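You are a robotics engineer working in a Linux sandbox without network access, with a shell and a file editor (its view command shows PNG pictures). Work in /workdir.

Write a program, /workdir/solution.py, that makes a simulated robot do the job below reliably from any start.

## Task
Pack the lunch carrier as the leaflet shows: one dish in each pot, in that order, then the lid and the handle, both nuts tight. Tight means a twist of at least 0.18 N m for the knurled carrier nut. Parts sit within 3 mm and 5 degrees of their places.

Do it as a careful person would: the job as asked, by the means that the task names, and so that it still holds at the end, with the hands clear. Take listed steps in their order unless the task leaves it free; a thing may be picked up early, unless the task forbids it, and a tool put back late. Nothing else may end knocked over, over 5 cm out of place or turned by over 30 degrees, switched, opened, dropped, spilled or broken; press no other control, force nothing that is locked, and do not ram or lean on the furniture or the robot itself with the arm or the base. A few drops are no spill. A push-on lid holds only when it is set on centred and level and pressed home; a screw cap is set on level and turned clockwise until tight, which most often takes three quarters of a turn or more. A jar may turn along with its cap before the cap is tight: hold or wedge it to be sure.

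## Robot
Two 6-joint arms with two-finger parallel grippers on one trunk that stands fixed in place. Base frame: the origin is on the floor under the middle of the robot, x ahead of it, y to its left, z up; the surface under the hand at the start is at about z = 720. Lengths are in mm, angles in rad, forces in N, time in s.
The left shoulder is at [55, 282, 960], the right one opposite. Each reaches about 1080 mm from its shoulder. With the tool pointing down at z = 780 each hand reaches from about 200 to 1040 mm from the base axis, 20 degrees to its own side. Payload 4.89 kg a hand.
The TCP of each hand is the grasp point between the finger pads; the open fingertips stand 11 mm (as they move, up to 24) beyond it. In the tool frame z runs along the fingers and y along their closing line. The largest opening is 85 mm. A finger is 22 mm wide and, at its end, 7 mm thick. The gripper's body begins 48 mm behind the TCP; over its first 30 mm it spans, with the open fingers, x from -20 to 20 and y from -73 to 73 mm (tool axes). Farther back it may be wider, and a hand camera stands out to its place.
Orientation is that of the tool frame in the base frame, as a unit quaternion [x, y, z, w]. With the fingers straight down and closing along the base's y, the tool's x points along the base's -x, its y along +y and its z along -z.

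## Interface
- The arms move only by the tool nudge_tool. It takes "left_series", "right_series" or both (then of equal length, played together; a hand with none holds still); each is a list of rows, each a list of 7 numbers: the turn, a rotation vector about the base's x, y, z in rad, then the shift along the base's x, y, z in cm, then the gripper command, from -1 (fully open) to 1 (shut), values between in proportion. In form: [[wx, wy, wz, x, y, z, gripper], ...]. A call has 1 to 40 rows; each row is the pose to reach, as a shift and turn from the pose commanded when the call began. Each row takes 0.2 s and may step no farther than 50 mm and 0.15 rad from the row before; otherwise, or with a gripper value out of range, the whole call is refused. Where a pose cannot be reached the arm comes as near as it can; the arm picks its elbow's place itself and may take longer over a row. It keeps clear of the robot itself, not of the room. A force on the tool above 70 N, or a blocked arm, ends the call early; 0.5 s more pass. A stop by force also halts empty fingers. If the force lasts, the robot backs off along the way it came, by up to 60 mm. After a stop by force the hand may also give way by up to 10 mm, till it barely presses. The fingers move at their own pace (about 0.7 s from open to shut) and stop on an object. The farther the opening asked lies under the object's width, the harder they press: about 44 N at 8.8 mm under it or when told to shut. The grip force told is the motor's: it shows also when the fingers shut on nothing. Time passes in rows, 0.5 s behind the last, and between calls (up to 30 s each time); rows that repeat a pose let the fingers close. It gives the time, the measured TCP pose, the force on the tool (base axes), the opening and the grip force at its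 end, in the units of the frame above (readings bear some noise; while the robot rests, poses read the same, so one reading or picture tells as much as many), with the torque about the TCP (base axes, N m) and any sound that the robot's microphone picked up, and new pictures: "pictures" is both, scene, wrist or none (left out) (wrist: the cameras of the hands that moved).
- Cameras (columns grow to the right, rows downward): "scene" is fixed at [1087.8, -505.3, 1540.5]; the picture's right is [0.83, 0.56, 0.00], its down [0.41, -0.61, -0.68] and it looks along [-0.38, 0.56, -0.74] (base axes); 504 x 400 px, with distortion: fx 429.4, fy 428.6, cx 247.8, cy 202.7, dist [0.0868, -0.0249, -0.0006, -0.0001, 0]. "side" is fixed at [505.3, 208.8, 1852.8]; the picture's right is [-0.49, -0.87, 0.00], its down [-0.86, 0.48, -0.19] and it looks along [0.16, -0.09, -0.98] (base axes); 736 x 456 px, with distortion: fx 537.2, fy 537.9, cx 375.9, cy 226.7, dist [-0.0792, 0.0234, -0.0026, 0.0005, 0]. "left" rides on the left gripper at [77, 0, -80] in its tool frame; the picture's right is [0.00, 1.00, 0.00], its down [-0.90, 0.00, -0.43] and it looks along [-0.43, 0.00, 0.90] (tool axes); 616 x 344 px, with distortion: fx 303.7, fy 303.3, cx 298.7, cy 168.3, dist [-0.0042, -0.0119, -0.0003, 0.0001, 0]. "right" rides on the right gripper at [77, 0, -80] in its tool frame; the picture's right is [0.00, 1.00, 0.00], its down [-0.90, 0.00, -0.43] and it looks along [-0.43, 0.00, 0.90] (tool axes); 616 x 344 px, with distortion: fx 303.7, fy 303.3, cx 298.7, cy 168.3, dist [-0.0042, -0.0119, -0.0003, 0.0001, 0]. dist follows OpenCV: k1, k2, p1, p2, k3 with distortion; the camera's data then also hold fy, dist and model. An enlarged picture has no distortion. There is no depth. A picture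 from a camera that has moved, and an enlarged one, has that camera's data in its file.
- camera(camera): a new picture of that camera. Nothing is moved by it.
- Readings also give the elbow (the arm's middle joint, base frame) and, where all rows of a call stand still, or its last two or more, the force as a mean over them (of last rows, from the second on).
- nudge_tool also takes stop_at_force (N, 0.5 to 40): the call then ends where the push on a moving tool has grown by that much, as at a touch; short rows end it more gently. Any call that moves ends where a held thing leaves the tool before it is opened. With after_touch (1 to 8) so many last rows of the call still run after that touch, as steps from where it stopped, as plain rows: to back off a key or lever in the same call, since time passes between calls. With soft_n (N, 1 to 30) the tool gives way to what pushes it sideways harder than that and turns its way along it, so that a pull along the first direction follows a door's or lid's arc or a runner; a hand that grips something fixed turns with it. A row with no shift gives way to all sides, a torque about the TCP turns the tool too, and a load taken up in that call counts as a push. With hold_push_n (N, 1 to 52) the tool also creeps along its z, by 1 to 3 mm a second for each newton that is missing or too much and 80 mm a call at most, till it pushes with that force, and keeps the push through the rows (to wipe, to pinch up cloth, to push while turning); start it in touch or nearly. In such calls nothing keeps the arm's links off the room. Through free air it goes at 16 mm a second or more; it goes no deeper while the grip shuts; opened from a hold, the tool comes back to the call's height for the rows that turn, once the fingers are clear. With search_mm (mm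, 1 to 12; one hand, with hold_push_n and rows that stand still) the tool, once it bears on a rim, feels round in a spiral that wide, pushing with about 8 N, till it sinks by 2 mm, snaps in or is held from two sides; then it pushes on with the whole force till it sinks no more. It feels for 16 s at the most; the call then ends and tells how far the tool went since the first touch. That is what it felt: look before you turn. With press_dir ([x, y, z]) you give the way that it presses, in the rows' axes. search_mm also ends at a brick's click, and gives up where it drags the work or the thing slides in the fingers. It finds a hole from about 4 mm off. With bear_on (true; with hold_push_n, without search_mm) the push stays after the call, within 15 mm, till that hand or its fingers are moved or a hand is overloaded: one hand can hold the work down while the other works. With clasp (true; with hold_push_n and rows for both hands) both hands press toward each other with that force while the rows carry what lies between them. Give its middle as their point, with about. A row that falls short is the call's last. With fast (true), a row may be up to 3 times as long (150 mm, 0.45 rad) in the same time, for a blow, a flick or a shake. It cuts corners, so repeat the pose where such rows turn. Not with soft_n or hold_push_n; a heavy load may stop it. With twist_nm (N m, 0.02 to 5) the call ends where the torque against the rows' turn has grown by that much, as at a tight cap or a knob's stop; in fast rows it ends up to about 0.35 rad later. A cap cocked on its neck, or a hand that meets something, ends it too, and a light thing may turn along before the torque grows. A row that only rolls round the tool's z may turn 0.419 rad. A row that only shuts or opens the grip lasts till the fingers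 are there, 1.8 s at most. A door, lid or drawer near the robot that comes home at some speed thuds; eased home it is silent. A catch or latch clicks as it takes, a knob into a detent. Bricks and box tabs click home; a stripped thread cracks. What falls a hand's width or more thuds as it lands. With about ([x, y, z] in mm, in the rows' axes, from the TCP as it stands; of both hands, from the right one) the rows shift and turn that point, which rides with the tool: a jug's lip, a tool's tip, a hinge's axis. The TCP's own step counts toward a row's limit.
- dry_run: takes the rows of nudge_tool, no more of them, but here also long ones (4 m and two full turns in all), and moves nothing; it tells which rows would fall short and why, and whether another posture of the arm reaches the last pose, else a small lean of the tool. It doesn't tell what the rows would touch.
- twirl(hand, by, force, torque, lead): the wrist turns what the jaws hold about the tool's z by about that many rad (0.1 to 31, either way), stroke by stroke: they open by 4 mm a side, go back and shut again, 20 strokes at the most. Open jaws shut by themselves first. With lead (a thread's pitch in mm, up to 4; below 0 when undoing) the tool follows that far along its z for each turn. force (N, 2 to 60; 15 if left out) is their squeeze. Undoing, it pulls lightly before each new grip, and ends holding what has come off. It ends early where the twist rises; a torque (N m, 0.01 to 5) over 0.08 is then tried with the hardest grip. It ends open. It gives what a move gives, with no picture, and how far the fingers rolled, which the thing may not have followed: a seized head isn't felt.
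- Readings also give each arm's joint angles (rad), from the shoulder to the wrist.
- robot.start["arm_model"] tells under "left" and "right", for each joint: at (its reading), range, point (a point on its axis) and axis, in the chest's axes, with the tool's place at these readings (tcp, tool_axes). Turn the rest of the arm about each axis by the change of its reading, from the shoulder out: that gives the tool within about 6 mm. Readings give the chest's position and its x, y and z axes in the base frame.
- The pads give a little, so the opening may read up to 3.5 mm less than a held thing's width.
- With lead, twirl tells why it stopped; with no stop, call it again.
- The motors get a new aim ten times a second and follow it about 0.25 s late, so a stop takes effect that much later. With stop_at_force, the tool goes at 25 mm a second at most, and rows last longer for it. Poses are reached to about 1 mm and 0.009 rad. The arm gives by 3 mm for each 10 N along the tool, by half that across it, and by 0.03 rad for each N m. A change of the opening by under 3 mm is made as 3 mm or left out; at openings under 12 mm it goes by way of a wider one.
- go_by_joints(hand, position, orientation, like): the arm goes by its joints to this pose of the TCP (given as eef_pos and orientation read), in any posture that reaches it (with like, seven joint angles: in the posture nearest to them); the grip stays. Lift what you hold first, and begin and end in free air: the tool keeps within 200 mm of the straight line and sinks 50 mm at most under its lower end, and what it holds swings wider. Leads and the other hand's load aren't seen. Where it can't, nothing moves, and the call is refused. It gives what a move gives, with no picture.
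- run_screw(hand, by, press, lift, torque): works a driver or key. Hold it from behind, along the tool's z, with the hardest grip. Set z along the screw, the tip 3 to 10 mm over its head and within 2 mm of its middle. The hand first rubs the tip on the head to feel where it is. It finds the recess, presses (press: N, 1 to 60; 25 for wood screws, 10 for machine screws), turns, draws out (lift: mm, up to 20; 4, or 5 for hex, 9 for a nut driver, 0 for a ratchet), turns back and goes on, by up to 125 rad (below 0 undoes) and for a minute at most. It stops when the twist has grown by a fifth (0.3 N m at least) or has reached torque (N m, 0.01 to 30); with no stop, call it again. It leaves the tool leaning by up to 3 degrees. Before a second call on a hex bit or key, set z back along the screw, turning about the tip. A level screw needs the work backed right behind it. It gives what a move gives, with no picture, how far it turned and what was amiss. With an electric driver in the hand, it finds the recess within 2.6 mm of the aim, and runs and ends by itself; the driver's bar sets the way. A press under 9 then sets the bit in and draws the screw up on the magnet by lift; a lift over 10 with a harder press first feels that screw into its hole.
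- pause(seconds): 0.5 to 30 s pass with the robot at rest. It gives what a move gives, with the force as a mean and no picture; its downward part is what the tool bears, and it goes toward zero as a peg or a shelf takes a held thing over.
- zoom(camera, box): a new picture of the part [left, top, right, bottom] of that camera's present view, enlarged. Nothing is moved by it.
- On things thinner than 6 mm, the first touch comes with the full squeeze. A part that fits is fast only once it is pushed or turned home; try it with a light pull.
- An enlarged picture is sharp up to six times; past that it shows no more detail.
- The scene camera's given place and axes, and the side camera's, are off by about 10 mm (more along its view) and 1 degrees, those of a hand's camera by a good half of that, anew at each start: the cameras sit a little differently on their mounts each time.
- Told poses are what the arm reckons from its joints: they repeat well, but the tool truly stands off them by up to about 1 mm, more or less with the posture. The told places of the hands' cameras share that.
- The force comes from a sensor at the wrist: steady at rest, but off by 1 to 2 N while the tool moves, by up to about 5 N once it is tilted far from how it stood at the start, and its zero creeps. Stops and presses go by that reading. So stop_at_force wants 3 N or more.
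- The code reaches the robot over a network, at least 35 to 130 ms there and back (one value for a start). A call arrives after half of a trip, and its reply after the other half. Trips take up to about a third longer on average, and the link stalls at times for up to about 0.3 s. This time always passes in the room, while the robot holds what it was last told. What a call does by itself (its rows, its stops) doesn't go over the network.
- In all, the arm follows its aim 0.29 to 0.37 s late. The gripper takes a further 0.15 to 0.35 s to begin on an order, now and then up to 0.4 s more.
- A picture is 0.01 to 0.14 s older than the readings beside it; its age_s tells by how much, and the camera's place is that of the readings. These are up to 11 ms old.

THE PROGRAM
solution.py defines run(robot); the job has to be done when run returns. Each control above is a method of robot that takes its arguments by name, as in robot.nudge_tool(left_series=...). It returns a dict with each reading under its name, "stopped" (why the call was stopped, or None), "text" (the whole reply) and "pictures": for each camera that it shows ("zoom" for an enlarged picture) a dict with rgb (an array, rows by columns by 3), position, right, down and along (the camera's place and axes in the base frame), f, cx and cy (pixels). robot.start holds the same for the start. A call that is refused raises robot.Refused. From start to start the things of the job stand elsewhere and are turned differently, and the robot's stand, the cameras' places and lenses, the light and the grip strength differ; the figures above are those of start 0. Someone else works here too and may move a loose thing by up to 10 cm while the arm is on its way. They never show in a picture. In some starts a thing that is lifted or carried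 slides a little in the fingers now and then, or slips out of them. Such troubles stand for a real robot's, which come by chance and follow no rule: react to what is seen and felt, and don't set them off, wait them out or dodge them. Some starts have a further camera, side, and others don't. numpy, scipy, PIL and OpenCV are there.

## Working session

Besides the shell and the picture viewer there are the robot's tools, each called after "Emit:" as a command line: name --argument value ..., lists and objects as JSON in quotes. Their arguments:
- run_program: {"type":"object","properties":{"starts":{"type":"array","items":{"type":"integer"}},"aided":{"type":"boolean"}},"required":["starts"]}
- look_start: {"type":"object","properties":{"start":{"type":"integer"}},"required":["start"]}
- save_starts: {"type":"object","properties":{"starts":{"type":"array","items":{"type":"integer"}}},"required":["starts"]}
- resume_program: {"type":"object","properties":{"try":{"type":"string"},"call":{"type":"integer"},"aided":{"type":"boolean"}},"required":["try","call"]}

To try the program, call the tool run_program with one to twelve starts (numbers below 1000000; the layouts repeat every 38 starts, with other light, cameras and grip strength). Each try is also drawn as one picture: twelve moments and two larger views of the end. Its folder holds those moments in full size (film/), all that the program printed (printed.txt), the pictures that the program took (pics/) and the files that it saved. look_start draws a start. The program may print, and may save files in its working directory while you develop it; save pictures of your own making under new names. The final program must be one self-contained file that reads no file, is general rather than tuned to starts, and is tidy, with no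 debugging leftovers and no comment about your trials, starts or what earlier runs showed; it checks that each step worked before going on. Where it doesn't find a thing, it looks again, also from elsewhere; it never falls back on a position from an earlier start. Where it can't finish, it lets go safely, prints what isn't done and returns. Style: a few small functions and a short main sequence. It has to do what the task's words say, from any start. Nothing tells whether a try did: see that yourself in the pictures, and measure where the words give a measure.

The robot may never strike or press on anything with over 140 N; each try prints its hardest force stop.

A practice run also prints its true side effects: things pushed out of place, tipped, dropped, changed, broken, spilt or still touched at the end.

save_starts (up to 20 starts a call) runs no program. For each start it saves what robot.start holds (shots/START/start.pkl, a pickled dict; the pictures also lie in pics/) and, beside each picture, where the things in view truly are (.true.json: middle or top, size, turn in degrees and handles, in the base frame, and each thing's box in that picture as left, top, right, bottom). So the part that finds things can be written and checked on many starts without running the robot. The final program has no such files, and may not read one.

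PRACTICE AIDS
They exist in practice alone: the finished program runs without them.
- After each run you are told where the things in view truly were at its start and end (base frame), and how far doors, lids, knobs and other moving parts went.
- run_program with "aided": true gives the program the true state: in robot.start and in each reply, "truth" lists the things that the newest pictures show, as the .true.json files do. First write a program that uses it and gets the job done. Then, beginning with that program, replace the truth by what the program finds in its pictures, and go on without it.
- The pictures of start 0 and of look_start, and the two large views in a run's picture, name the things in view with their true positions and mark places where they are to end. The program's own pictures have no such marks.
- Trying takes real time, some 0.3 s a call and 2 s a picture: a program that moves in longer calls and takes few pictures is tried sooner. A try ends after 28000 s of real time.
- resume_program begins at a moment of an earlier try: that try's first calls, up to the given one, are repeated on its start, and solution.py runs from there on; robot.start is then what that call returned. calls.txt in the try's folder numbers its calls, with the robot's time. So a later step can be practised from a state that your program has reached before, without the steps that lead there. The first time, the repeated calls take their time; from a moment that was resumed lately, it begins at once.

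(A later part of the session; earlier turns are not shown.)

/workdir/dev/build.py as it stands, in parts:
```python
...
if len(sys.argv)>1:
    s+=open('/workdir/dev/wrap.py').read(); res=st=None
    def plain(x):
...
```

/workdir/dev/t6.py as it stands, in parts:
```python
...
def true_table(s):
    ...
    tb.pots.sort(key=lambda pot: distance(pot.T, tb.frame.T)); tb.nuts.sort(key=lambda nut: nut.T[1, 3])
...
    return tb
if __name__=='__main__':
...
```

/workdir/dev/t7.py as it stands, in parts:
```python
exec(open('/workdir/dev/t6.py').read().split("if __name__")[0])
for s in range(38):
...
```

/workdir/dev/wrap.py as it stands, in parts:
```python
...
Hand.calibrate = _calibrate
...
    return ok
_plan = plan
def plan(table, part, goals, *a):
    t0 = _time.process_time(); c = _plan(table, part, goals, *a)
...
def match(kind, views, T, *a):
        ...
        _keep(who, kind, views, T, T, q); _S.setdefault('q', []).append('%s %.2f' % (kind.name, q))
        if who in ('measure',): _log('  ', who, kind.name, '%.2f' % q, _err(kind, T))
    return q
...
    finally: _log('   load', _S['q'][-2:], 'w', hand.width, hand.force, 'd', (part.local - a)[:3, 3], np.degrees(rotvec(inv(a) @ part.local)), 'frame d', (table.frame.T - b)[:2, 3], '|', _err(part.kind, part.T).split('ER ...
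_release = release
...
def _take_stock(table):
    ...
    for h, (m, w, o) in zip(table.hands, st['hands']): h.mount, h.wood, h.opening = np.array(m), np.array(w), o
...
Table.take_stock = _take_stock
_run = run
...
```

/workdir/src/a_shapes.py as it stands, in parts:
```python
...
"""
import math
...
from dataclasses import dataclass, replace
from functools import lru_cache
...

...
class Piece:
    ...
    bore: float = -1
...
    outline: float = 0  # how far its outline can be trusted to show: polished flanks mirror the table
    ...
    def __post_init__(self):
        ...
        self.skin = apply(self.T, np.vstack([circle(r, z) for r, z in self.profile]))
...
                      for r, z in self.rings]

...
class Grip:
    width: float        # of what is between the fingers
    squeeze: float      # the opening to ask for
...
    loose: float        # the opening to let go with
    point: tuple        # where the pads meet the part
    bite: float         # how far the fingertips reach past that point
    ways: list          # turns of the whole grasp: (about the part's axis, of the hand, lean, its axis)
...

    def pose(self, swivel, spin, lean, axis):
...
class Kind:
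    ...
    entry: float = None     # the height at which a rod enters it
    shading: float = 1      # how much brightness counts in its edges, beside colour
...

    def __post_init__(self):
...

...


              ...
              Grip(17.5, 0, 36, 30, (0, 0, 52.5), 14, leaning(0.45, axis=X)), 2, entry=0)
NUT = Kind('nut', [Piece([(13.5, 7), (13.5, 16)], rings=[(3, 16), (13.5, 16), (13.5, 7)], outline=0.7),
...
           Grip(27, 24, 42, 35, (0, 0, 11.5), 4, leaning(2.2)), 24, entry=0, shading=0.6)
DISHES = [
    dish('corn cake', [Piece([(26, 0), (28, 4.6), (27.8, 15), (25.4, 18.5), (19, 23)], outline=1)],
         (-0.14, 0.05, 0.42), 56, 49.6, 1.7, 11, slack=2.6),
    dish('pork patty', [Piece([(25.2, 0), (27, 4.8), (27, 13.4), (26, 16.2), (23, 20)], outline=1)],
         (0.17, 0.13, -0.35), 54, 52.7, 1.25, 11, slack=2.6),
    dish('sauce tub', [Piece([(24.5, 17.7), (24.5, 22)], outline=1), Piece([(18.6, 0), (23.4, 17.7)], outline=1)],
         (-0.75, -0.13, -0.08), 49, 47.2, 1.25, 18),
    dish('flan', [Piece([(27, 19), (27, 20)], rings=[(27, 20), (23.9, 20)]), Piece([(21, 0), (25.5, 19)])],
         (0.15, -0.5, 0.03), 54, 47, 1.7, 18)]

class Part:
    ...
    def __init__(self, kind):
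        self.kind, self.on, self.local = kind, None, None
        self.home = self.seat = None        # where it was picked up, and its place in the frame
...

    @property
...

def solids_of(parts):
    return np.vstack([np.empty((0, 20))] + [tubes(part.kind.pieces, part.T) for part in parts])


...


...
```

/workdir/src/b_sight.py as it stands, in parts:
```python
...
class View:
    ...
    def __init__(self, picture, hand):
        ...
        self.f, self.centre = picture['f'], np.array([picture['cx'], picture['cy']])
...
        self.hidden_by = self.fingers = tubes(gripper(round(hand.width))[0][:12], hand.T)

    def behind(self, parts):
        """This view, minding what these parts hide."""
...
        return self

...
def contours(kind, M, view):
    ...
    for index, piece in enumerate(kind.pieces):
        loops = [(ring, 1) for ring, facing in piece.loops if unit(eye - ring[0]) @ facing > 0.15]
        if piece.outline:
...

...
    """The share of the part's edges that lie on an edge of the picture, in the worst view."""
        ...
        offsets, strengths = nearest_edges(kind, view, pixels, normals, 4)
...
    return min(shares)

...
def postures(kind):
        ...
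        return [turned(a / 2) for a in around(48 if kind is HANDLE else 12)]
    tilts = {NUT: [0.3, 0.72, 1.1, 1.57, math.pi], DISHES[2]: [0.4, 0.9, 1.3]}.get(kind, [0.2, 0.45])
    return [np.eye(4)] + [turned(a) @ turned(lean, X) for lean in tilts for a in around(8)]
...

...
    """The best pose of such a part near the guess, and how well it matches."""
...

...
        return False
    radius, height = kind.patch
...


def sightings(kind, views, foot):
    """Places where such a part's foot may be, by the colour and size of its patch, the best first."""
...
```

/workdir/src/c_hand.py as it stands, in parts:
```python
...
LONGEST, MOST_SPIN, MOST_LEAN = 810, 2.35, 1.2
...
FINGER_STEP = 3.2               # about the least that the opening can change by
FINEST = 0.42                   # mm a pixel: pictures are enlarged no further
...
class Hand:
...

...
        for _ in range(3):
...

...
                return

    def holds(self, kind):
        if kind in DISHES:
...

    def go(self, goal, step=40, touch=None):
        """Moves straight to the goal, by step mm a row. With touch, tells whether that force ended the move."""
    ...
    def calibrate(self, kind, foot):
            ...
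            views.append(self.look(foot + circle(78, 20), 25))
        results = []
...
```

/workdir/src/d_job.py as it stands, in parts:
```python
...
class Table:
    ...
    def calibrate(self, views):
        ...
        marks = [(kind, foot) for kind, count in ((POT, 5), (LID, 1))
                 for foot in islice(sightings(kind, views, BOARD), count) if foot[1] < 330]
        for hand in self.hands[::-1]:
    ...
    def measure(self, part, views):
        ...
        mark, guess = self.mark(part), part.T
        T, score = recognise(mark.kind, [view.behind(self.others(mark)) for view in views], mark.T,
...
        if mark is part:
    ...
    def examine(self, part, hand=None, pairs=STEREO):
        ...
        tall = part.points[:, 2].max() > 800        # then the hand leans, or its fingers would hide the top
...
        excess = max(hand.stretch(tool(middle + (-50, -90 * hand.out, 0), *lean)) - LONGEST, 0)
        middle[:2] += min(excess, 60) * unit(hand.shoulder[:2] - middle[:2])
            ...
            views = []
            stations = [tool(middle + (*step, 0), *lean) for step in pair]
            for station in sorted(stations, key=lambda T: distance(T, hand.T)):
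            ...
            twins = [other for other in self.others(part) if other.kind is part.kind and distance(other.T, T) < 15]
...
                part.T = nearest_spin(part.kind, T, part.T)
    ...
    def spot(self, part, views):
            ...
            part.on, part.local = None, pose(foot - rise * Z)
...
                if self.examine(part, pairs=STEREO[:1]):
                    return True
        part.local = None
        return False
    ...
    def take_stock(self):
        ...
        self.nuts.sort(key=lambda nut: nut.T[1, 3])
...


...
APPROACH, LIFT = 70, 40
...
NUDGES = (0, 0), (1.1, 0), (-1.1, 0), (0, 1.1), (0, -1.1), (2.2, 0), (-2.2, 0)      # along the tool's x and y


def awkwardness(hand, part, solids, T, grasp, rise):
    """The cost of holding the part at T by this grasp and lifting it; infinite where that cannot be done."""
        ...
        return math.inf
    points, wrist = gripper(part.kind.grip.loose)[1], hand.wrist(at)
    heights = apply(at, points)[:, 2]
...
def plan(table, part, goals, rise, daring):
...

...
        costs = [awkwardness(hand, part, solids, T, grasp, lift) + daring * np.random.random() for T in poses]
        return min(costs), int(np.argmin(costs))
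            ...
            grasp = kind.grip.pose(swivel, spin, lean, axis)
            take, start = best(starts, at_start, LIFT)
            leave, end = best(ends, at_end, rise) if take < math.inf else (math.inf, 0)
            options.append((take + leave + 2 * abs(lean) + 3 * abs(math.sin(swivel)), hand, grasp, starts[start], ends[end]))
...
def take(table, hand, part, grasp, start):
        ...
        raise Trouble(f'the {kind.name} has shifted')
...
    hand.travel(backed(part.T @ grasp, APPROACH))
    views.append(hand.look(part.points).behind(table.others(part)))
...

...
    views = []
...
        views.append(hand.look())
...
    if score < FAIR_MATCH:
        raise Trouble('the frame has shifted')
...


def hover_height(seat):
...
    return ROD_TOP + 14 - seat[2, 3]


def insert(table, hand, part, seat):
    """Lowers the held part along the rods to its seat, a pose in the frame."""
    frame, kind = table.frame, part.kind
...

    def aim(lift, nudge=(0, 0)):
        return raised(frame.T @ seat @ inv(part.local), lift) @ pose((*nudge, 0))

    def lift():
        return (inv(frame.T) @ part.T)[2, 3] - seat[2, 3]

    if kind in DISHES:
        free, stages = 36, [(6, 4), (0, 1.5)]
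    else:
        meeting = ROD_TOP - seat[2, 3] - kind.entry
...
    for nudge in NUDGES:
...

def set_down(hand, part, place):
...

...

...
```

View /workdir/start0/pics/000_side.png

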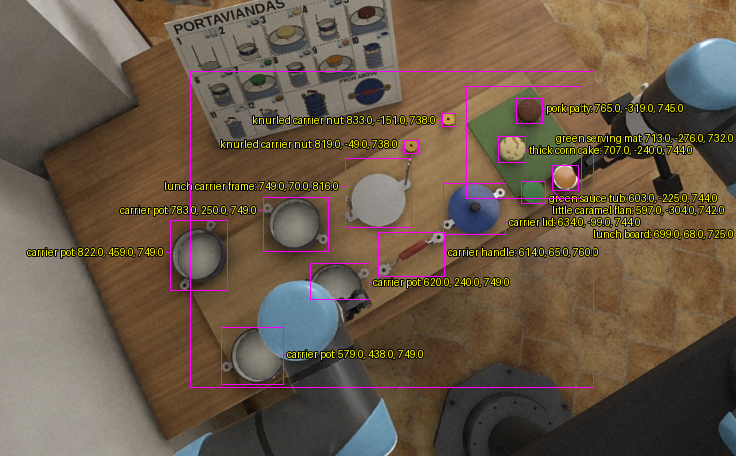

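```bash
cd /workdir; cp -r src src_before030; cat > dev/p30.py <<'EOF'
from sub import *
# ---------------- shapes
sub('src/a_shapes.py',
("import math\nfrom dataclasses", "import math\nfrom contextlib import suppress\nfrom dataclasses"),
("from itertools import islice", "from itertools import combinations, islice"),
("    rings: list = ()    # (radius, height) of the circles that show on its top",
 "    rings: list = ()    # (radius, height) of the circles that show on its top or underside"),
("        self.loops = [apply(self.T, circle(r, z)) for r, z in self.rings]",
 "        self.loops = [(apply(self.T, circle(r, z)), self.T[:3, 2] * (1 if z > min(heights) else -1))\n"
 "                      for r, z in self.rings]"),
("    squeeze: float      # the opening to ask for\n    wide: float         # the opening to come with\n    loose: float        # the opening to let go with\n",
 "    squeeze: float      # the opening to ask for\n    wide: float         # the opening to come with, where there is room\n    loose: float        # the opening to let go with\n"),
("    ways: list          # turns of the whole grasp: (about the part's axis, of the hand, lean, its axis)\n",
 "    ways: list          # turns of the whole grasp: (about the part's axis, of the hand, lean, its axis)\n"
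 "    force: float = 1.3  # N: the least that holds it\n"),
("    shading: float = 1      # how much brightness counts in its edges, beside colour\n",
 "    shading: float = 1      # how much brightness counts in its edges, beside colour\n"
 "    slack: float = 1.6      # by how many pixels its edges may stray from the model's\n"),
("""def dish(name, pieces, colour, width, squeeze, height, bite):
    return Kind(name, pieces, colour, (width / 2 - 1, 20),
                Grip(width, squeeze, width + 16, width + 6, (0, 0, height), bite, leaning(1.0)), 24, shading=0.35)
""", """def dish(name, pieces, colour, width, squeeze, force, height, **more):
    grip = Grip(width, squeeze, width + 16, width + 6, (0, 0, height), max(height - 6, 6), leaning(1.0), force)
    return Kind(name, pieces, colour, (width / 2 - 1, 20), grip, 24, shading=0.35, **more)
"""),
("rings=[(3, 16), (13.5, 16)], outline=0.7),\n                   Piece([(6, 0), (6, 7)], outline=0.7)], (0.08, -0.46, -0.3), (13.5, 12),\n           Grip(27,",
 "rings=[(3, 16), (13.5, 16), (13.5, 7)], outline=0.7),\n                   Piece([(6, 0), (6, 7)], rings=[(3, 0), (6, 0)], outline=0.7)], (0.08, -0.46, -0.3), (13.5, 12),\n           Grip(27,"),
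("56, 49.5, 11, 6)", "56, 49.6, 1.7, 11, slack=2.6)"),
("54, 51, 11, 6)", "54, 52.7, 1.25, 11, slack=2.6)"),
("49, 47, 18, 12)", "49, 47.2, 1.25, 18)"),
("54, 47, 18, 12)", "54, 47, 1.7, 18)"),
("        self.home = self.seat = None        # where it was picked up, and its place in the frame\n",
 "        self.home = self.seat = None        # where it was picked up, and its place in the frame\n        self.slips = 0\n"),
("""def solids_of(parts):
    return np.vstack([np.empty((0, 20))] + [tubes(part.kind.pieces, part.T) for part in parts])
""", """def solids_of(parts):
    return np.vstack([np.empty((0, 20))] + [tubes(part.kind.pieces, part.T) for part in parts])


def deformed(kind, matrix):
    change = np.eye(4)
    change[:3, :3] = matrix
    return replace(kind, pieces=[replace(piece, T=change @ piece.T) for piece in kind.pieces])
"""),
)
# ---------------- sight
sub('src/b_sight.py',
("        self.hand, self.told = hand, camera_pose(picture)\n", "        self.hand, self.tool, self.told = hand, hand.T, camera_pose(picture)\n"),
("""        self.hidden_by = np.vstack([self.fingers, solids_of(parts)])
""", """        self.hidden_by = np.vstack([self.fingers] + [
            tubes(part.kind.pieces, self.tool @ part.local if part.on is self.hand else part.T) for part in parts])
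"""),
("[(ring, 1) for ring in piece.loops if unit(eye - ring[0]) @ piece.T[:3, 2] > 0.15]",
 "[(ring, 1) for ring, facing in piece.loops if unit(eye - ring[0]) @ facing > 0.15]"),
("def match(kind, views, T, slack=1.6):", "def match(kind, views, T, slack=None):"),
("        shares.append(np.average(np.minimum(strengths / 0.04, 1) / (1 + (offsets / slack) ** 4), weights=weights))\n",
 "        hits = np.minimum(strengths / 0.04, 1) / (1 + (offsets / (slack or kind.slack)) ** 4)\n        shares.append(np.average(hits, weights=weights))\n"),
("{NUT: [0.3, 0.7, 1.1, 1.57], DISHES[2]", "{NUT: [0.3, 0.72, 1.1, 1.57, math.pi], DISHES[2]"),
("def recognise(kind, views, guess, enough=0.85):", "def recognise(kind, views, guess, enough):"),
("""def sightings(kind, views, foot):""", '''def plausible(kind, views, T):
    """Whether such a part can be at T: not in the table and, if it is a small one, of the right colour."""
    if apply(T, kind.points)[:, 2].min() < BOARD - 16:
        return False
    radius, height = kind.patch
    patch = apply(T, np.vstack([circle(share * radius, height, 16) for share in (0.4, 0.7)]))
    return kind.eared or any(likeness(kind, np.median(view.sample(view.project(patch)[None])[0], axis=0), view) > 0.15
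                             for view in views)


def sightings(kind, views, foot):'''),
)
# ---------------- hand
sub('src/c_hand.py',
("GENTLE = 1.3                    # N: holds a dish, and is far from denting it\nFINGER_STEP = 3.1 ", "EMPTY = 0.3                     # N: the grip force reads less with nothing between the fingers\nFINGER_STEP = 3.2 "),
)
redo('src/c_hand.py', "    def pinch(self, opening):", "    def go(self", '''    def mean_force(self):
        forces = [self.force]
        for _ in range(3):
            self.read(self.robot.pause(seconds=0.5))
            forces.append(self.force)
        return np.mean(forces)

    def pinch(self, grip, force):
        """Closes on something soft till it is held with this force. Fingers that come at speed dent it,
        so they go by small steps; and where it takes a little more, they start over from just outside."""
        steps = np.arange(grip.squeeze, grip.width + 1, FINGER_STEP)[::-1]
        for deeper in np.arange(0, 7, 0.5):
            for opening in (grip.width + 4, *(steps - deeper)):
                self.play([(self.T, opening)] * 5)
            if self.mean_force() > force:
                return

    def holds(self, kind):
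        if kind in DISHES:
            return self.force > 2 * EMPTY or self.mean_force() > EMPTY
        return self.force > kind.grip.force and abs(self.width - kind.grip.width) < 3

''')
redo('src/c_hand.py', "        T = fit(kind, views, align(kind, views, pose(foot), with_mount=True)", None, '''        results = []
        for depth in (0, -9, 9, -18, 18):
            self.mount = pose(depth * Z)
            T = best_spin(kind, views[:3], align(kind, views, pose(foot), with_mount=True))
            T = fit(kind, views, T, (14, 11, 9, 6, 5, 4, 3, 2, 2), with_mount=True)
            results.append((match(kind, views, T), self.mount))
        score, mount = max(results, key=lambda result: result[0])
        self.mount = mount if score > 0.7 else np.eye(4)
        return score > 0.7
''')
# ---------------- job
sub('src/d_job.py',
("if foot[1] < 370]", "if foot[1] < 330]"),
("[view.behind(self.others(mark)) for view in views], mark.T)", "[view.behind(self.others(mark)) for view in views], mark.T,\n                             0.8 if mark.kind is POT else 0.85)"),
("        middle = np.array([min(x, 900) + 25 * tall, min(y, max(240, y - 130)), SAFE_HEIGHT + 75.0 * tall])\n",
 "        middle = np.array([min(x, 900) + 25 * tall, min(y, 240), SAFE_HEIGHT + 75.0 * tall])     # clear of the wall\n"
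 "        lean = min((y - middle[1]) / 500, 0.6), -0.25 * tall\n"),
("(-50, -90 * hand.out, 0), 0, -0.25 * tall))", "(-50, -90 * hand.out, 0), *lean))"),
("tool(middle + (*step, 0), 0, -0.25 * tall)", "tool(middle + (*step, 0), *lean)"),
("if score > GOOD_MATCH and not twins:", "if score > GOOD_MATCH and plausible(part.kind, views, T) and not twins:"),
("""            if self.examine(part, pairs=STEREO[:1]):
                return True
""", """            with suppress(Trouble):
                if self.examine(part, pairs=STEREO[:1]):
                    return True
"""),
("        self.flat_places = [part.T[:3, 3] for part in (*self.pots, self.lid, self.handle) if tilt(part.T) < 0.01]\n",
 "        feet = [part.T[:3, 3] for part in self.parts\n"
 "                if part.kind not in DISHES and tilt(part.T) < 0.01 and abs(part.T[2, 3] - BOARD) < 4]\n"
 "        self.flat_places = feet + [place for ends in combinations(feet, 2) for place in np.linspace(*ends, 7)[1:-1]]\n"),
("PEEK = {LID: (-25, 0, 0), HANDLE: (0, 25, 0)}       # tool shifts that bring a rod into sight past the part\n",
 "PEEKS = {LID: [(-25, 0)], HANDLE: [(0, 25)], NUT: [(0, -30), (0, 30)]}      # tool shifts that bring a rod into sight\n"),
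("def awkwardness(hand, part, solids, T, grasp, opening, rise):", "def awkwardness(hand, part, solids, T, grasp, rise):"),
("gripper(opening)[1], hand.wrist(at)", "gripper(part.kind.grip.loose)[1], hand.wrist(at)"),
("    def best(poses, solids, opening, lift):\n        costs = [awkwardness(hand, part, solids, T, grasp, opening, lift)", "    def best(poses, solids, lift):\n        costs = [awkwardness(hand, part, solids, T, grasp, lift)"),
("best(starts, at_start, kind.grip.wide, LIFT)", "best(starts, at_start, LIFT)"),
("best(ends, at_end, kind.grip.loose, rise)", "best(ends, at_end, rise)"),
("    hand.grip(kind.grip.wide)\n", "    room = clearance(solids_of(table.others(part)), apply(part.T @ grasp, gripper(kind.grip.wide)[1]))\n"
 "    hand.grip(kind.grip.wide if room > 3 else kind.grip.loose)\n"),
("    (hand.pinch if kind in DISHES else hand.grip)(kind.grip.squeeze)\n",
 "    if kind in DISHES:\n        hand.pinch(kind.grip, kind.grip.force + 0.3 * part.slips)\n    else:\n        hand.grip(kind.grip.squeeze)\n"),
("rotvec(part.home)), None\n", "rotvec(part.home)), None\n            part.slips += 1\n"),
("hand.force > GENTLE / 3", "hand.force > EMPTY"),
)
redo('src/d_job.py', "def check_load(", "def set_down(", '''def check_load(table, hand, part, above):
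    """Measures how the part sits in the fingers and where the frame's rods stand, in the same pictures."""
    views = []
    for shift in PEEKS.get(part.kind, [(0, 0)]):
        hand.travel(hand.eased(above @ pose((*shift, 0))))
        views.append(hand.look())
    part.T = held_pose(part, views[-1])
    T, score = table.fit_carrier(views, table.frame.T, (0, 0, 1, 1, 1, 0))
    if score < FAIR_MATCH:
        raise Trouble('the frame has shifted')
    near = [thread for thread in THREADS if norm((T @ thread.T - above @ part.local)[:2, 3]) < 1.5 * ROD_X]
    views = [view.behind(table.others(table.frame)) for view in views]
    shift = fit(replace(FRAME, pieces=near), views, T, (4, 3, 2, 2), (0, 0, 0, 1, 1, len(views) > 1)) - T
    table.frame.T = pose((*shift[:2, 3], 0)) @ T


def hover_height(seat):
    """How far above its seat a part is clear of the rods."""
    return ROD_TOP + 14 - seat[2, 3]


def insert(table, hand, part, seat):
    """Lowers the held part along the rods to its seat, a pose in the frame."""
    frame, kind = table.frame, part.kind
    hover = hover_height(seat) + 32 * (kind is NUT)     # a nut has to clear the handle too

    def aim(lift, nudge=(0, 0)):
        return raised(frame.T @ seat @ inv(part.local), lift) @ pose((*nudge, 0))

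    def lift():
        return (inv(frame.T) @ part.T)[2, 3] - seat[2, 3]

    if kind in DISHES:
        free, stages = 36, [(6, 4), (0, 1.5)]
    else:
        meeting = ROD_TOP - seat[2, 3] - kind.entry
        free, stages = meeting + 4, [(meeting - 5, 0.7), (5, 5), (-4, 1.5)]
    for nudge in NUDGES:
        check_load(table, hand, part, aim(hover))
        hand.go(hand.eased(aim(hover - 4, nudge)))
        hand.go(aim(free, nudge), step=20)
        touched = any(hand.go(aim(height, nudge), step, touch=4) for height, step in stages)
        if lift() < 2.5 and (touched or kind in DISHES):
            return
        hand.go(hand.eased(raised(hand.T, hover - lift())), step=10)
    raise Trouble(f'the {kind.name} does not go home')


''')
redo('src/d_job.py', "def restage(", "    if not choice:\n        raise Trouble(f'no way to grasp the {kind.name}')", '''def free_places(table, part):
    """A few places on the board with room for the part, those that both hands reach first."""
    solids, places = solids_of(table.others(part)), []
    room = np.vstack([part.kind.points @ turned(a)[:3, :3] for a in around(4)])
    for place in sorted(table.flat_places, key=lambda place: max(hand.stretch(tool(place)) for hand in table.hands)):
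        if all(norm(place - other) > 70 for other in places) and clearance(solids, place + room) > 10:
            places.append(place)
    return places[:6]


def restage(table, part, daring):
    """Stands the part in a better place: upright or, if it is a nut that lies far over, on its rim."""
    kind, places, choice = part.kind, free_places(table, part), None
    for lean, bearings in [(0, around(4)[2:] if kind.eared else [0])] + [(0.85, around(6)), (1.1, around(6))] * (kind is NUT):
        goals = [resting(kind, place, lean, bearing) for place in places for bearing in bearings][:12]
        choice = choice or goals and plan(table, part, goals, LIFT, daring)
''')
sub('src/e_nuts.py',
("    try:\n        for turner in turners:\n            turner.arrive()\n", "    table.call_on(turners[0].hand)\n    try:\n        for turner in turners:\n            turner.arrive()\n"),
)
sub('dev/wrap.py',
("def check_load(table, hand, part):", "def check_load(table, hand, part, above):"),
("try: _check_load(table, hand, part)", "try: _check_load(table, hand, part, above)"),
("a, b = part.T, table.frame.T; _S['q'] = []", "a, b = part.local, table.frame.T; _S['q'] = []"),
("(inv(a) @ part.T)[:3, 3], np.degrees(rotvec(inv(a) @ part.T))", "(part.local - a)[:3, 3], np.degrees(rotvec(inv(a) @ part.local))"),
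("        if who in ('calibrate', 'measure'): _log", "        if who in ('measure',): _log"),
("_plan = plan\n", """_pinch = Hand.pinch
def _pi(s, grip, force):
    n = _S['calls']; _pinch(s, grip, force); _log('   pinch', grip.width, 'opening %.1f' % s.opening, 'width', s.width, 'force', s.force, 'calls', _S['calls'] - n)
Hand.pinch = _pi
_plausible = plausible
def plausible(kind, views, T):
    ok = _plausible(kind, views, T)
    if not ok: _log('   implausible', kind.name)
    return ok
_plan = plan
"""),
("    table.flat_places = [np.array(T) if np.ndim(T) == 1 else np.array(T)[:3, 3] for T in st['flat']]\n",
 "    feet = table.flat_places = [np.array(T) if np.ndim(T) == 1 else np.array(T)[:3, 3] for T in st['flat']]\n"
 "    if len(feet) < 10: table.flat_places = feet + [place for ends in combinations(feet, 2) for place in np.linspace(*ends, 7)[1:-1]]\n"),
)
sub('dev/t6.py', ("    tb.flat_places=[p.T[:3,3] for p in (*tb.pots,tb.lid,tb.handle) if tilt(p.T)<.01]\n",
"    feet=[p.T[:3,3] for p in tb.parts if p.kind not in DISHES and tilt(p.T)<.01 and abs(p.T[2,3]-BOARD)<4]\n    tb.flat_places=feet+[place for ends in combinations(feet, 2) for place in np.linspace(*ends, 7)[1:-1]]\n"))
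EOF
PYTHONPATH=dev python dev/p30.py && python dev/build.py dev
cat > dev/t30.py <<'EOF'
from lib import *
import collections
R=collections.defaultdict(list)
for run in sorted(glob.glob('/workdir/runs/020_*')):
    log=loadlog(run.split('/')[-1]); seen=set()
    for i,e in enumerate(log):
        k=e['K']
        if e['tag']!='held_pose' or k not in DISHES or e['n'] in seen or e['t'] is None: continue
        seen.add(e['n']); v=e['get']()[0]; v.hidden_by=v.fingers; H=v.hand.T; true=np.array(e['t']['centre'])
        if norm(true-H[:3,3])>40: continue
        T0=e['T']; line=(inv(T0)@H)[:3,1]; out=[]
        for s,sx in ((1,1),(min(v.hand.width/k.grip.width,1),1)):
            kk=deformed(k,np.eye(3)+(s-1)*np.outer(line,line))
            T=fit(kk,[v],T0,free=(1,1,0,1,1,1)); c=apply(T,k.middle)
            eye=v.eye[:3,3]; b=eye+unit(c-eye)*norm(true-eye)
            out+=[(c-true)@H[:3,:3],(b-true)@H[:3,:3],'%.2f'%match(kk,[v],T)]
        print(run[-3:],k.name[:4],'w',v.hand.width,'true',apply(inv(H),true).round(1),*[o if isinstance(o,str) else o.round(1) for o in out])
EOF
python dev/t30.py
```

```text
1438 lines
122 corn w 47.2 true [ 1.8 -0.5 14.3] [-4.6  3.7  7.5] [0.8 3.6 0.6] 0.81 [ 2.5  3.  -3.1] [0.  3.1 0. ] 0.76
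130 corn w 49.2 true [ 1.7 -0.8 14.2] [-5.6  1.3 10.3] [1.6 1.  1.3] 0.96 [-1.1  1.2  0.2] [-0.5  1.2 -0.5] 0.97
130 pork w 50.4 true [ 0.3 -0.8 15.4] [-4.4  1.4  6.3] [0.5 1.2 0.4] 0.98 [-0.2  1.1 -0.2] [-0.2  1.1 -0.2] 0.99
130 sauc w 46.3 true [ 1.8 -0.3 14.8] [-2.5  0.8  2.3] [-0.4  0.8 -0.3] 0.88 [-0.7  0.9  0.2] [-0.3  0.9 -0.3] 0.91
130 flan w 46.1 true [-0.2 -0.9 16.2] [-11.5   2.3  12.9] [-0.4  1.8 -0.4] 0.66 [-3.9  0.7  5.3] [0.3 0.6 0.2] 0.66
133 corn w 48.6 true [ 1.9  0.6 16.9] [ 2.1 -4.3 -3.8] [-0.5 -4.6 -0.7] 0.78 [ 3.9 -2.6 -6.9] [-1.1 -3.  -1.1] 0.66
133 pork w 50.9 true [-0.1  0.1 15.8] [-1.8 -0.1  3.6] [0.7 0.  0.7] 0.99 [ 1.6  0.1 -1. ] [0.4 0.  0.3] 1.00
133 sauc w 47.7 true [ 0.6 -0.1 15.8] [-0.3  0.1  2.2] [0.9 0.1 0.8] 0.94 [1.1 0.2 0.6] [1.  0.2 0.8] 0.94
133 flan w 46.4 true [ 1.3  0.1 18.1] [-10.   -1.   10.8] [-0.5 -0.5 -0.4] 0.75 [-5.2 -0.4  6. ] [-0.1 -0.2 -0.1] 0.65
135 corn w 48.8 true [-0.4 -0.5 15.4] [-5.6 -0.3 10.7] [ 1.6 -0.4  1.2] 0.95 [ 1.3 -0.5 -2.5] [-0.4 -0.5 -0.3] 0.99
135 pork w 51.1 true [-0.9 -0.3 15.3] [-0.8 -0.7  3.3] [ 1.1 -0.7  0.9] 0.99 [ 2.4 -0.7 -2.1] [ 0.5 -0.7  0.4] 1.00
135 sauc w 47.6 true [-0.2 -0.1 15.9] [-0.2 -1.   2.4] [ 1.  -1.1  0.8] 0.97 [ 1.  -1.   0.9] [ 1.1 -1.   0.8] 0.98
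135 flan w 47.2 true [-0.5  0.1 16.8] [-11.9  -1.2  13.8] [-0.7 -1.3 -0.6] 0.90 [-5.9  0.1  7.2] [-0.2 -0.  -0.2] 0.71
138 corn w 49.6 true [ 0.3  0.7 14.2] [-3.8 -2.4  7.9] [ 1.6 -2.3  1.3] 0.97 [ 1.4 -2.1 -1.8] [-0.1 -2.1 -0.1] 0.99
138 pork w 51.6 true [-0.2 -0.1 14.1] [-0.8 -1.8  3.3] [ 1.1 -1.7  0.9] 0.99 [ 1.2 -1.5  0. ] [ 0.7 -1.5  0.6] 0.99
138 sauc w 48.4 true [ 0.3  0.7 17. ] [ 0.3 -2.1  1.1] [ 0.7 -2.1  0.6] 0.97 [ 0.8 -2.   0.6] [ 0.7 -2.   0.6] 0.97
138 flan w 47.6 true [ 0.9 -0.4 18.9] [-1.2 -0.1  1.8] [ 0.1 -0.1  0.1] 0.51 [ 0.3  0.3 -0. ] [0.2 0.3 0.1] 0.61
139 corn w 49.5 true [ 0.7  0.3 15.1] [-6.4 -1.6  9.7] [ 0.6 -1.4  0.5] 0.92 [ 0.4 -1.  -1.8] [-0.6 -1.  -0.5] 0.94
145 corn w 49.2 true [-0.3  0.1 14.8] [-6.6 -0.2 10.4] [ 1.  -0.5  0.8] 0.97 [ 0.5 -0.5 -1.9] [-0.7 -0.5 -0.5] 0.97
146 corn w 49.9 true [ 0.2  0.9 13.9] [-6.4 -2.7  7.9] [ 0.4 -2.4  0.3] 0.95 [-0.9 -2.2 -0.7] [-0.8 -2.2 -0.8] 0.94
146 pork w 51.1 true [ 2.8  0.2 14.3] [-3.8 -0.6  3.3] [-0.5 -0.5 -0.5] 0.99 [-1.  -0.4 -0.8] [-1.  -0.4 -0.8] 0.99
146 sauc w 46.8 true [ 1.8  0.4 15.3] [-3.5 -0.4  3.3] [-0.3 -0.3 -0.3] 0.78 [-1.7 -0.2  1.4] [-0.3 -0.2 -0.2] 0.95
146 flan w 47.1 true [ 1.7  1.3 15.7] [-11.2  -2.   10.7] [-1.  -1.6 -0.9] 0.81 [-10.2  -2.1   9.8] [-0.9 -1.7 -0.8] 0.52
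149 corn w 48.8 true [-1.3 -0.4 13.3] [-3.8  3.5  6.3] [0.7 3.2 0.4] 0.89 [-1.3  1.8  1.7] [-0.   1.7 -0.1] 0.80
```

```bash
cd /workdir; cat > dev/t31.py <<'EOF'
from lib import *
ims=[]
for run in sorted(glob.glob('/workdir/runs/020_*')):
    log=loadlog(run.split('/')[-1]); seen=set()
    for i,e in enumerate(log):
        k=e['K']
        if e['tag']!='held_pose' or k is not DISHES[3] or e['n'] in seen or e['t'] is None: continue
        seen.add(e['n']); v=e['get']()[0]; v.hidden_by=v.fingers
        T=fit(k,[v],e['T'],free=(1,1,0,1,1,1)); ims.append(crop(k,T,v,300)); print(run[-3:],match(k,[v],T),match(k,[v],T,2.6))
tile(ims,'/workdir/o31.png',5)
EOF
python dev/t31.py
```

```text
130 0.6626116288281007 0.8249515081188444
133 0.7547235315925911 0.8587447754669614
135 0.8975982231478458 0.9349350600155723
138 0.5069211776055386 0.689214142160429
146 0.8058228799062633 0.8610894582847954
```

View /workdir/o31.png

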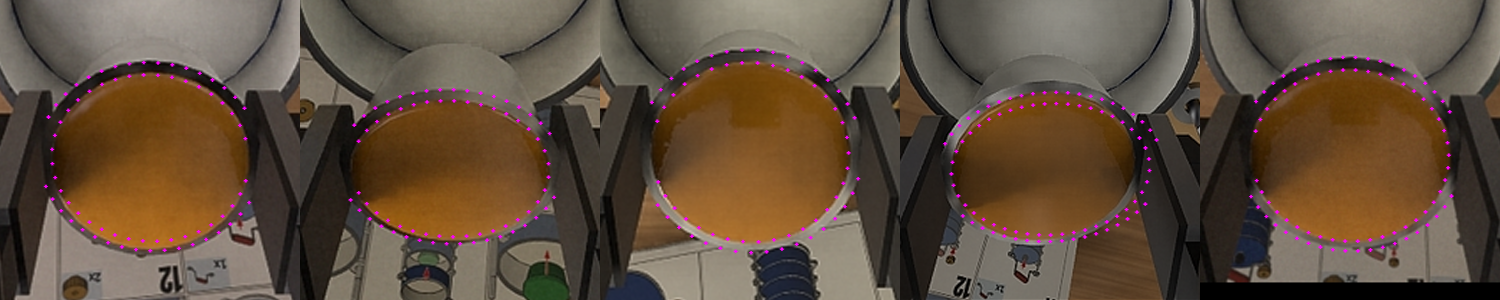

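```bash
cd /workdir; cat > dev/p31.py <<'EOF'
from sub import *
redo('src/a_shapes.py', "def deformed(", "@lru_cache", "")
redo('src/d_job.py', "    if match(kind, [view], T) < FAIR_MATCH:\n        raise Trouble(f'the {kind.name} has slipped')", "def check_load", '''    if match(kind, [view], T, 3 if kind in DISHES else None) < FAIR_MATCH:
        raise Trouble(f'the {kind.name} has slipped')
    if kind not in DISHES:
        return T
    # A squeezed dish looks smaller, so only its bearing is trusted; and the fingers keep it midway between them.
    shift, across = eye + unit(apply(T, kind.middle) - eye) * norm(part.middle - eye) - part.middle, view.tool[:3, 1]
    return pose(shift - (shift @ across) * across) @ part.T


''')
EOF
PYTHONPATH=dev python dev/p31.py && python dev/build.py dev
cat > dev/t32.py <<'EOF'
from lib import *
names=sys.argv[1].split(',')
for run in sorted(glob.glob('/workdir/runs/020_*')):
    st=pickle.load(open(run+'/log.pkl','rb'))['states']
    if not st: continue
    woods=dict(zip(('left','right'),[h[1] for h in list(st.values())[0]['hands']])); out=[]
    for e in loadlog(run.split('/')[-1]):
        k=e['K']
        if e['tag']!='rec' or e['t'] is None or k.name[:3] not in names: continue
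        old=norm(apply(e['T'],k.middle)-e['t']['centre'])
        if k is NUT and old>30: continue
        vs=e['get']()
        for v in vs: v.hand.wood=woods[v.hand.side]
        T,q=recognise(k,vs,e['T0'],0.85 if len(vs)==2 else 0.7); err=norm(apply(T,k.middle)-e['t']['centre'])
        if err>2.5 or q<.75 or abs(math.degrees(tilt(T))-e['t']['tilt'])>6:
            print(run[-3:],e['n'],k.name[:4],len(vs),'old %.2f %.1f'%(e['score'],old),'new %.2f %.1f'%(q,err),'tilt %.0f/%.0f'%(math.degrees(tilt(T)),e['t']['tilt']),plausible(k,vs,T),flush=True)
        else: out.append(err)
    print(run[-3:],'fine',len(out),'max %.1f'%max(out,default=0),flush=True)
EOF
(python dev/t32.py cor,por > /tmp/a.txt 2>&1 &  python dev/t32.py nut > /tmp/b.txt 2>&1; wait); cat /tmp/a.txt /tmp/b.txt | cut -c1-120
```

```text
1434 lines
122 fine 5 max 1.8
130 194 corn 2 old 0.83 2.2 new 0.92 2.1 tilt 6/0 True
130 fine 10 max 2.4
133 fine 10 max 2.3
135 fine 8 max 1.6
138 fine 8 max 2.4
139 fine 5 max 2.2
145 309 pork 2 old 0.65 8.2 new 0.71 7.1 tilt 0/0 True
145 317 pork 2 old 0.66 8.5 new 0.72 5.2 tilt 24/0 True
145 321 pork 3 old 0.59 5.2 new 0.72 4.1 tilt 13/0 True
145 334 pork 2 old 0.67 4.7 new 0.74 4.8 tilt 21/0 True
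145 342 pork 2 old 0.63 7.1 new 0.72 7.1 tilt 0/0 True
145 352 pork 2 old 0.64 4.3 new 0.72 4.3 tilt 22/0 True
145 360 pork 2 old 0.66 4.7 new 0.72 4.7 tilt 23/0 True
145 364 pork 3 old 0.59 3.5 new 0.68 3.5 tilt 12/0 True
145 377 pork 2 old 0.64 5.0 new 0.68 2.8 tilt 0/0 True
145 385 pork 2 old 0.62 6.7 new 0.68 2.2 tilt 0/0 True
145 395 pork 2 old 0.65 6.6 new 0.72 7.1 tilt 0/0 True
145 403 pork 2 old 0.60 2.6 new 0.74 5.7 tilt 16/0 True
145 413 pork 2 old 0.67 8.7 new 0.73 7.6 tilt 0/0 True
145 421 pork 2 old 0.67 5.0 new 0.74 5.0 tilt 22/0 True
145 431 pork 2 old 0.65 5.1 new 0.72 7.3 tilt 0/0 True
145 439 pork 2 old 0.64 4.6 new 0.71 4.6 tilt 24/0 True
145 443 pork 3 old 0.57 3.3 new 0.67 3.2 tilt 14/0 True
145 456 pork 2 old 0.60 2.5 new 0.67 2.5 tilt 0/0 True
145 464 pork 2 old 0.65 4.8 new 0.68 2.6 tilt 0/0 True
145 474 pork 2 old 0.67 8.3 new 0.72 7.3 tilt 0/0 True
145 482 pork 2 old 0.66 4.7 new 0.73 4.7 tilt 24/0 True
145 492 pork 2 old 0.66 8.0 new 0.71 4.6 tilt 25/0 True
145 500 pork 2 old 0.61 7.1 new 0.72 4.9 tilt 23/0 True
145 510 pork 2 old 0.61 7.3 new 0.71 5.0 tilt 25/0 True
145 518 pork 2 old 0.64 5.5 new 0.72 5.5 tilt 25/0 True
145 fine 7 max 1.7
146 88 pork 2 old 0.98 2.5 new 1.00 2.5 tilt 0/0 True
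146 92 corn 2 old 0.92 2.8 new 0.94 2.8 tilt 0/0 True
146 148 corn 2 old 0.86 2.7 new 0.91 2.7 tilt 0/0 True
146 152 corn 3 old 0.85 2.8 new 0.91 2.8 tilt 0/0 True
146 258 pork 2 old 0.98 2.7 new 1.00 2.7 tilt 0/0 True
146 262 pork 3 old 0.98 2.8 new 1.00 2.8 tilt 0/0 True
146 290 pork 2 old 0.96 3.2 new 0.99 3.2 tilt 0/0 True
146 fine 4 max 2.2
147 fine 13 max 2.3
149 250 pork 2 old 0.66 6.2 new 0.76 6.2 tilt 32/0 True
149 258 pork 2 old 0.65 6.0 new 0.75 6.0 tilt 28/0 True
149 268 pork 2 old 0.69 6.3 new 0.77 6.3 tilt 32/0 True
149 276 pork 2 old 0.69 6.0 new 0.73 8.3 tilt 0/0 True
149 280 pork 3 old 0.59 7.0 new 0.72 7.0 tilt 26/0 True
149 293 pork 2 old 0.69 6.4 new 0.76 6.4 tilt 33/0 True
149 301 pork 2 old 0.67 10.5 new 0.75 9.8 tilt 0/0 True
149 311 pork 2 old 0.66 10.2 new 0.78 10.2 tilt 16/0 True
149 319 pork 2 old 0.68 9.4 new 0.80 10.2 tilt 17/0 True
149 323 pork 3 old 0.61 8.5 new 0.76 8.5 tilt 24/0 True
149 338 pork 2 old 0.69 6.4 new 0.77 6.4 tilt 32/0 True
149 346 pork 2 old 0.64 6.0 new 0.76 6.9 tilt 32/0 True
149 356 pork 2 old 0.66 5.7 new 0.78 8.3 tilt 21/0 True
149 364 pork 2 old 0.64 5.4 new 0.75 5.5 tilt 34/0 True
149 368 pork 3 old 0.53 2.0 new 0.62 5.1 tilt 0/0 True
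149 381 pork 2 old 0.66 5.6 new 0.75 7.3 tilt 26/0 True
149 389 pork 2 old 0.70 6.1 new 0.72 5.3 tilt 33/0 True
149 399 pork 2 old 0.63 5.0 new 0.74 8.7 tilt 0/0 True
149 407 pork 2 old 0.72 5.9 new 0.80 8.2 tilt 21/0 True
149 417 pork 2 old 0.67 6.4 new 0.77 6.4 tilt 32/0 True
149 425 pork 2 old 0.68 6.0 new 0.76 6.0 tilt 33/0 True
149 429 pork 3 old 0.65 6.5 new 0.75 6.5 tilt 33/0 True
149 444 pork 2 old 0.69 6.4 new 0.76 6.4 tilt 33/0 True
149 452 pork 2 old 0.71 6.1 new 0.78 6.1 tilt 33/0 True
149 456 pork 3 old 0.58 7.1 new 0.71 7.1 tilt 26/0 True
149 469 pork 2 old 0.71 5.9 new 0.78 5.9 tilt 33/0 True
149 477 pork 2 old 0.64 6.0 new 0.75 6.0 tilt 32/0 True
149 481 pork 3 old 0.54 3.8 new 0.70 5.6 tilt 24/0 True
149 fine 7 max 1.7
122 fine 2 max 1.3
130 618 nut 2 old 0.00 1.9 new 0.00 1.9 tilt 0/0 True
130 622 nut 2 old 0.94 3.0 new 0.94 3.0 tilt 0/0 True
130 626 nut 3 old 0.94 2.8 new 0.94 2.8 tilt 0/0 True
130 fine 5 max 2.2
133 fine 10 max 1.5
135 fine 8 max 1.7
138 533 nut 3 old 0.75 2.4 new 0.75 2.4 tilt 15/14 True
138 600 nut 3 old 0.68 1.9 new 0.68 1.9 tilt 0/0 True
138 fine 8 max 2.5
139 fine 2 max 2.0
145 fine 2 max 1.1
146 554 nut 2 old 0.38 23.7 new 0.42 27.5 tilt 84/180 False
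146 558 nut 2 old 0.47 17.5 new 0.47 17.5 tilt 62/180 False
146 fine 4 max 2.3
147 fine 2 max 1.0
149 fine 2 max 1.5
```

```bash
cd /workdir; sed -n '/^\[ 5[2-9]/p' runs/020_start146/log.txt | cut -c1-190 | head -40; cat > dev/t33.py <<'EOF'
from lib import *
ims=[]
for e in loadlog('020_start146'):
    if e['tag']=='rec' and e['K'] is NUT and e['t'] and e['t']['tilt']>170:
        vs=e['get'](); T=pose(e['t']['centre'])@turned(math.pi,X)@pose(-NUT.middle); T=fit(NUT,vs,T)
        print(e['n'],'guess off',(apply(e['T0'],NUT.middle)-e['t']['centre']).round(0),'match at truth %.2f'%match(NUT,vs,T),(apply(T,NUT.middle)-e['t']['centre']).round(1))
        if len(ims)<8: ims+=[crop(NUT,T,v,250,pad=2) for v in vs]
tile(ims,'/workdir/o33.png',4)
EOF
python dev/t33.py
```

```text
[ 523   887 p152]  see handle left match 0.87 [807.4   0.3 879.3] yaw -89.1 tilt 0.0 ERR [ 0.4 -0.7 -0.1] yaw -0.1 tilt 0.0 0.1s
[ 523   887 p152] FASTEN
[ 528   896 p154]  see handle right match 0.83 [808.7  -0.6 878.9] yaw -89.0 tilt 0.0 ERR [ 1.7 -1.6 -0.5] yaw 0.0 tilt 0.0 0.3s
[ 528   896 p154]    carrier 0.77 [808.7  -1.5 728.9] yaw -88.7 tilt 0.0 ERR [ 1.7 -1.5 -1.4] yaw 0.3 tilt 0.0
[ 528   896 p154] PACK nut
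[ 528   896 p154] PLAN nut 1 ('right', array([ 0.01, -0.08, -0.01]), array([ 0.58, -0.55,  0.81])) 0.3s
[ 532   901 p156]  see handle right match 0.83 [808.4  -0.5 879.3] yaw -89.0 tilt 0.0 ERR [ 1.4 -1.5 -0.1] yaw 0.0 tilt 0.0 0.1s
[ 532   901 p156]    carrier 0.75 [808.4  -1.4 729.3] yaw -88.7 tilt 0.0 ERR [ 1.4 -1.4 -0.9] yaw 0.3 tilt 0.0
[ 536   906 p158]  see nut right match 0.92 [ 920.3 -191.8  723.2] yaw 0.5 tilt 41.2 ERR [ 1.6 -0.9 -0.8] yaw 0.0 tilt 0.2 0.1s
[ 540   912 p159]  see nut right match 0.87 [ 920.3 -191.9  723.1] yaw 5.7 tilt 41.0 ERR [ 1.5 -1.  -0.9] yaw 0.0 tilt 0.0 0.2s
[ 545   923 p159]    stop right stopped in row 6 (right hand): the held thing left the tool; [928.3, -192.5, 985.4] [0.6, 0.6, 0.5] 22.0 ['heard: thud']
[ 545   923 p159] >>> Trying again: the nut slipped out of the fingers.
[ 550   929 p161]  see handle right match 0.85 [808.6  -0.3 879. ] yaw -89.0 tilt 0.0 ERR [ 1.6 -1.3 -0.4] yaw 0.0 tilt 0.0 0.1s
[ 550   929 p161]    carrier 0.76 [808.7  -1.2 729. ] yaw -88.8 tilt 0.0 ERR [ 1.7 -1.2 -1.2] yaw 0.2 tilt 0.0
[ 554   935 p163]  see nut right match 0.38 [ 937.9 -204.8  737.2] yaw -5.9 tilt 68.6 ERR [-11.5  16.7  12.2] yaw 0.0 tilt -111.4 1.8s
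[ 558   941 p165]  see nut right match 0.47 [ 948.7 -207.2  720.6] yaw -39.8 tilt 61.9 ERR [-4.8 16.4 -3.6] yaw 0.0 tilt -118.1 2.2s
[ 562   947 p167]  see nut right match 0.66 [811.7 -65.1 858.7] yaw -103.9 tilt 0.0 ERR [-27.3  48.9 128.7] yaw 0.0 tilt 0.0 2.0s
[ 562   947 p167] >>> Trying again: the nut was not where it had been.
[ 566   953 p169]  see handle right match 0.83 [808.6  -0.2 879.1] yaw -89.0 tilt 0.0 ERR [ 1.6 -1.2 -0.3] yaw 0.0 tilt 0.0 0.1s
[ 566   953 p169]    carrier 0.75 [808.7  -1.2 729.2] yaw -88.7 tilt 0.0 ERR [ 1.7 -1.2 -1.1] yaw 0.3 tilt 0.0
[ 570   958 p171]  see nut right match 0.65 [803.3 -66.2 872.7] yaw 116.1 tilt 90.7 ERR [-28.5  51.3 134.6] yaw 0.0 tilt 90.7 1.2s
[ 570   958 p171] PLAN nut 1 None 0.1s
[ 570   958 p171] PLAN nut 3 None 0.1s
[ 570   958 p171] PLAN nut 12 None 0.1s
[ 570   958 p171] >>> Trying again: no way to grasp the nut.
[ 574   963 p173]  see handle right match 0.87 [808.6  -0.4 878.7] yaw -88.9 tilt 0.0 ERR [ 1.6 -1.4 -0.7] yaw 0.1 tilt 0.0 0.1s
[ 574   963 p173]    carrier 0.76 [808.6  -1.4 728.8] yaw -88.8 tilt 0.0 ERR [ 1.6 -1.4 -1.5] yaw 0.2 tilt 0.0
[ 578   968 p175]  see nut right match 0.60 [805.1 -55.2 853.2] yaw 9.8 tilt 63.6 ERR [-33.   51.7 118.8] yaw 0.0 tilt 63.6 1.4s
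[ 578   968 p175] PLAN nut 1 ('right', array([1.1 , 0.13, 1.61]), array([-0.  , -0.  ,  1.33])) 0.6s
[ 582   974 p177]  see handle right match 0.85 [808.5  -0.3 879.1] yaw -88.9 tilt 0.0 ERR [ 1.5 -1.3 -0.3] yaw 0.1 tilt 0.0 0.1s
[ 582   974 p177]    carrier 0.75 [808.5  -1.5 729.2] yaw -88.7 tilt 0.0 ERR [ 1.5 -1.5 -1. ] yaw 0.3 tilt 0.0
[ 586   979 p179]  see nut right match 0.60 [807.8 -64.  862.4] yaw 107.2 tilt 18.2 ERR [-29.1  48.7 132. ] yaw 0.0 tilt 18.2 1.1s
[ 586   979 p179] >>> Trying again: the nut has shifted.
[ 590   984 p181]  see handle right match 0.86 [808.7  -0.4 879. ] yaw -89.0 tilt 0.0 ERR [ 1.7 -1.4 -0.4] yaw 0.0 tilt 0.0 0.1s
[ 590   984 p181]    carrier 0.75 [808.8  -1.4 729. ] yaw -88.8 tilt 0.0 ERR [ 1.8 -1.4 -1.2] yaw 0.2 tilt 0.0
[ 594   989 p183]  see nut right match 0.74 [814.7 -63.5 856. ] yaw -12.2 tilt 5.2 ERR [-24.6  49.9 126. ] yaw 0.0 tilt 5.2 1.5s
[ 594   989 p183] PLAN nut 1 ('right', array([1.07, 0.16, 1.77]), array([ 0.97, -0.24,  1.33])) 1.2s
[ 598   996 p185]  see handle right match 0.86 [808.8  -0.3 878.7] yaw -89.0 tilt 0.0 ERR [ 1.8 -1.3 -0.7] yaw 0.0 tilt 0.0 0.1s
[ 598   996 p185]    carrier 0.77 [808.8  -1.2 728.7] yaw -88.7 tilt 0.0 ERR [ 1.8 -1.2 -1.5] yaw 0.3 tilt 0.0
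554 guess off [-24.  37.   8.] match at truth 0.75 [ 1.  -1.2 -0.5]
558 guess off [-24.  37.   8.] match at truth 0.73 [ 1.1 -1.  -0.1]
```

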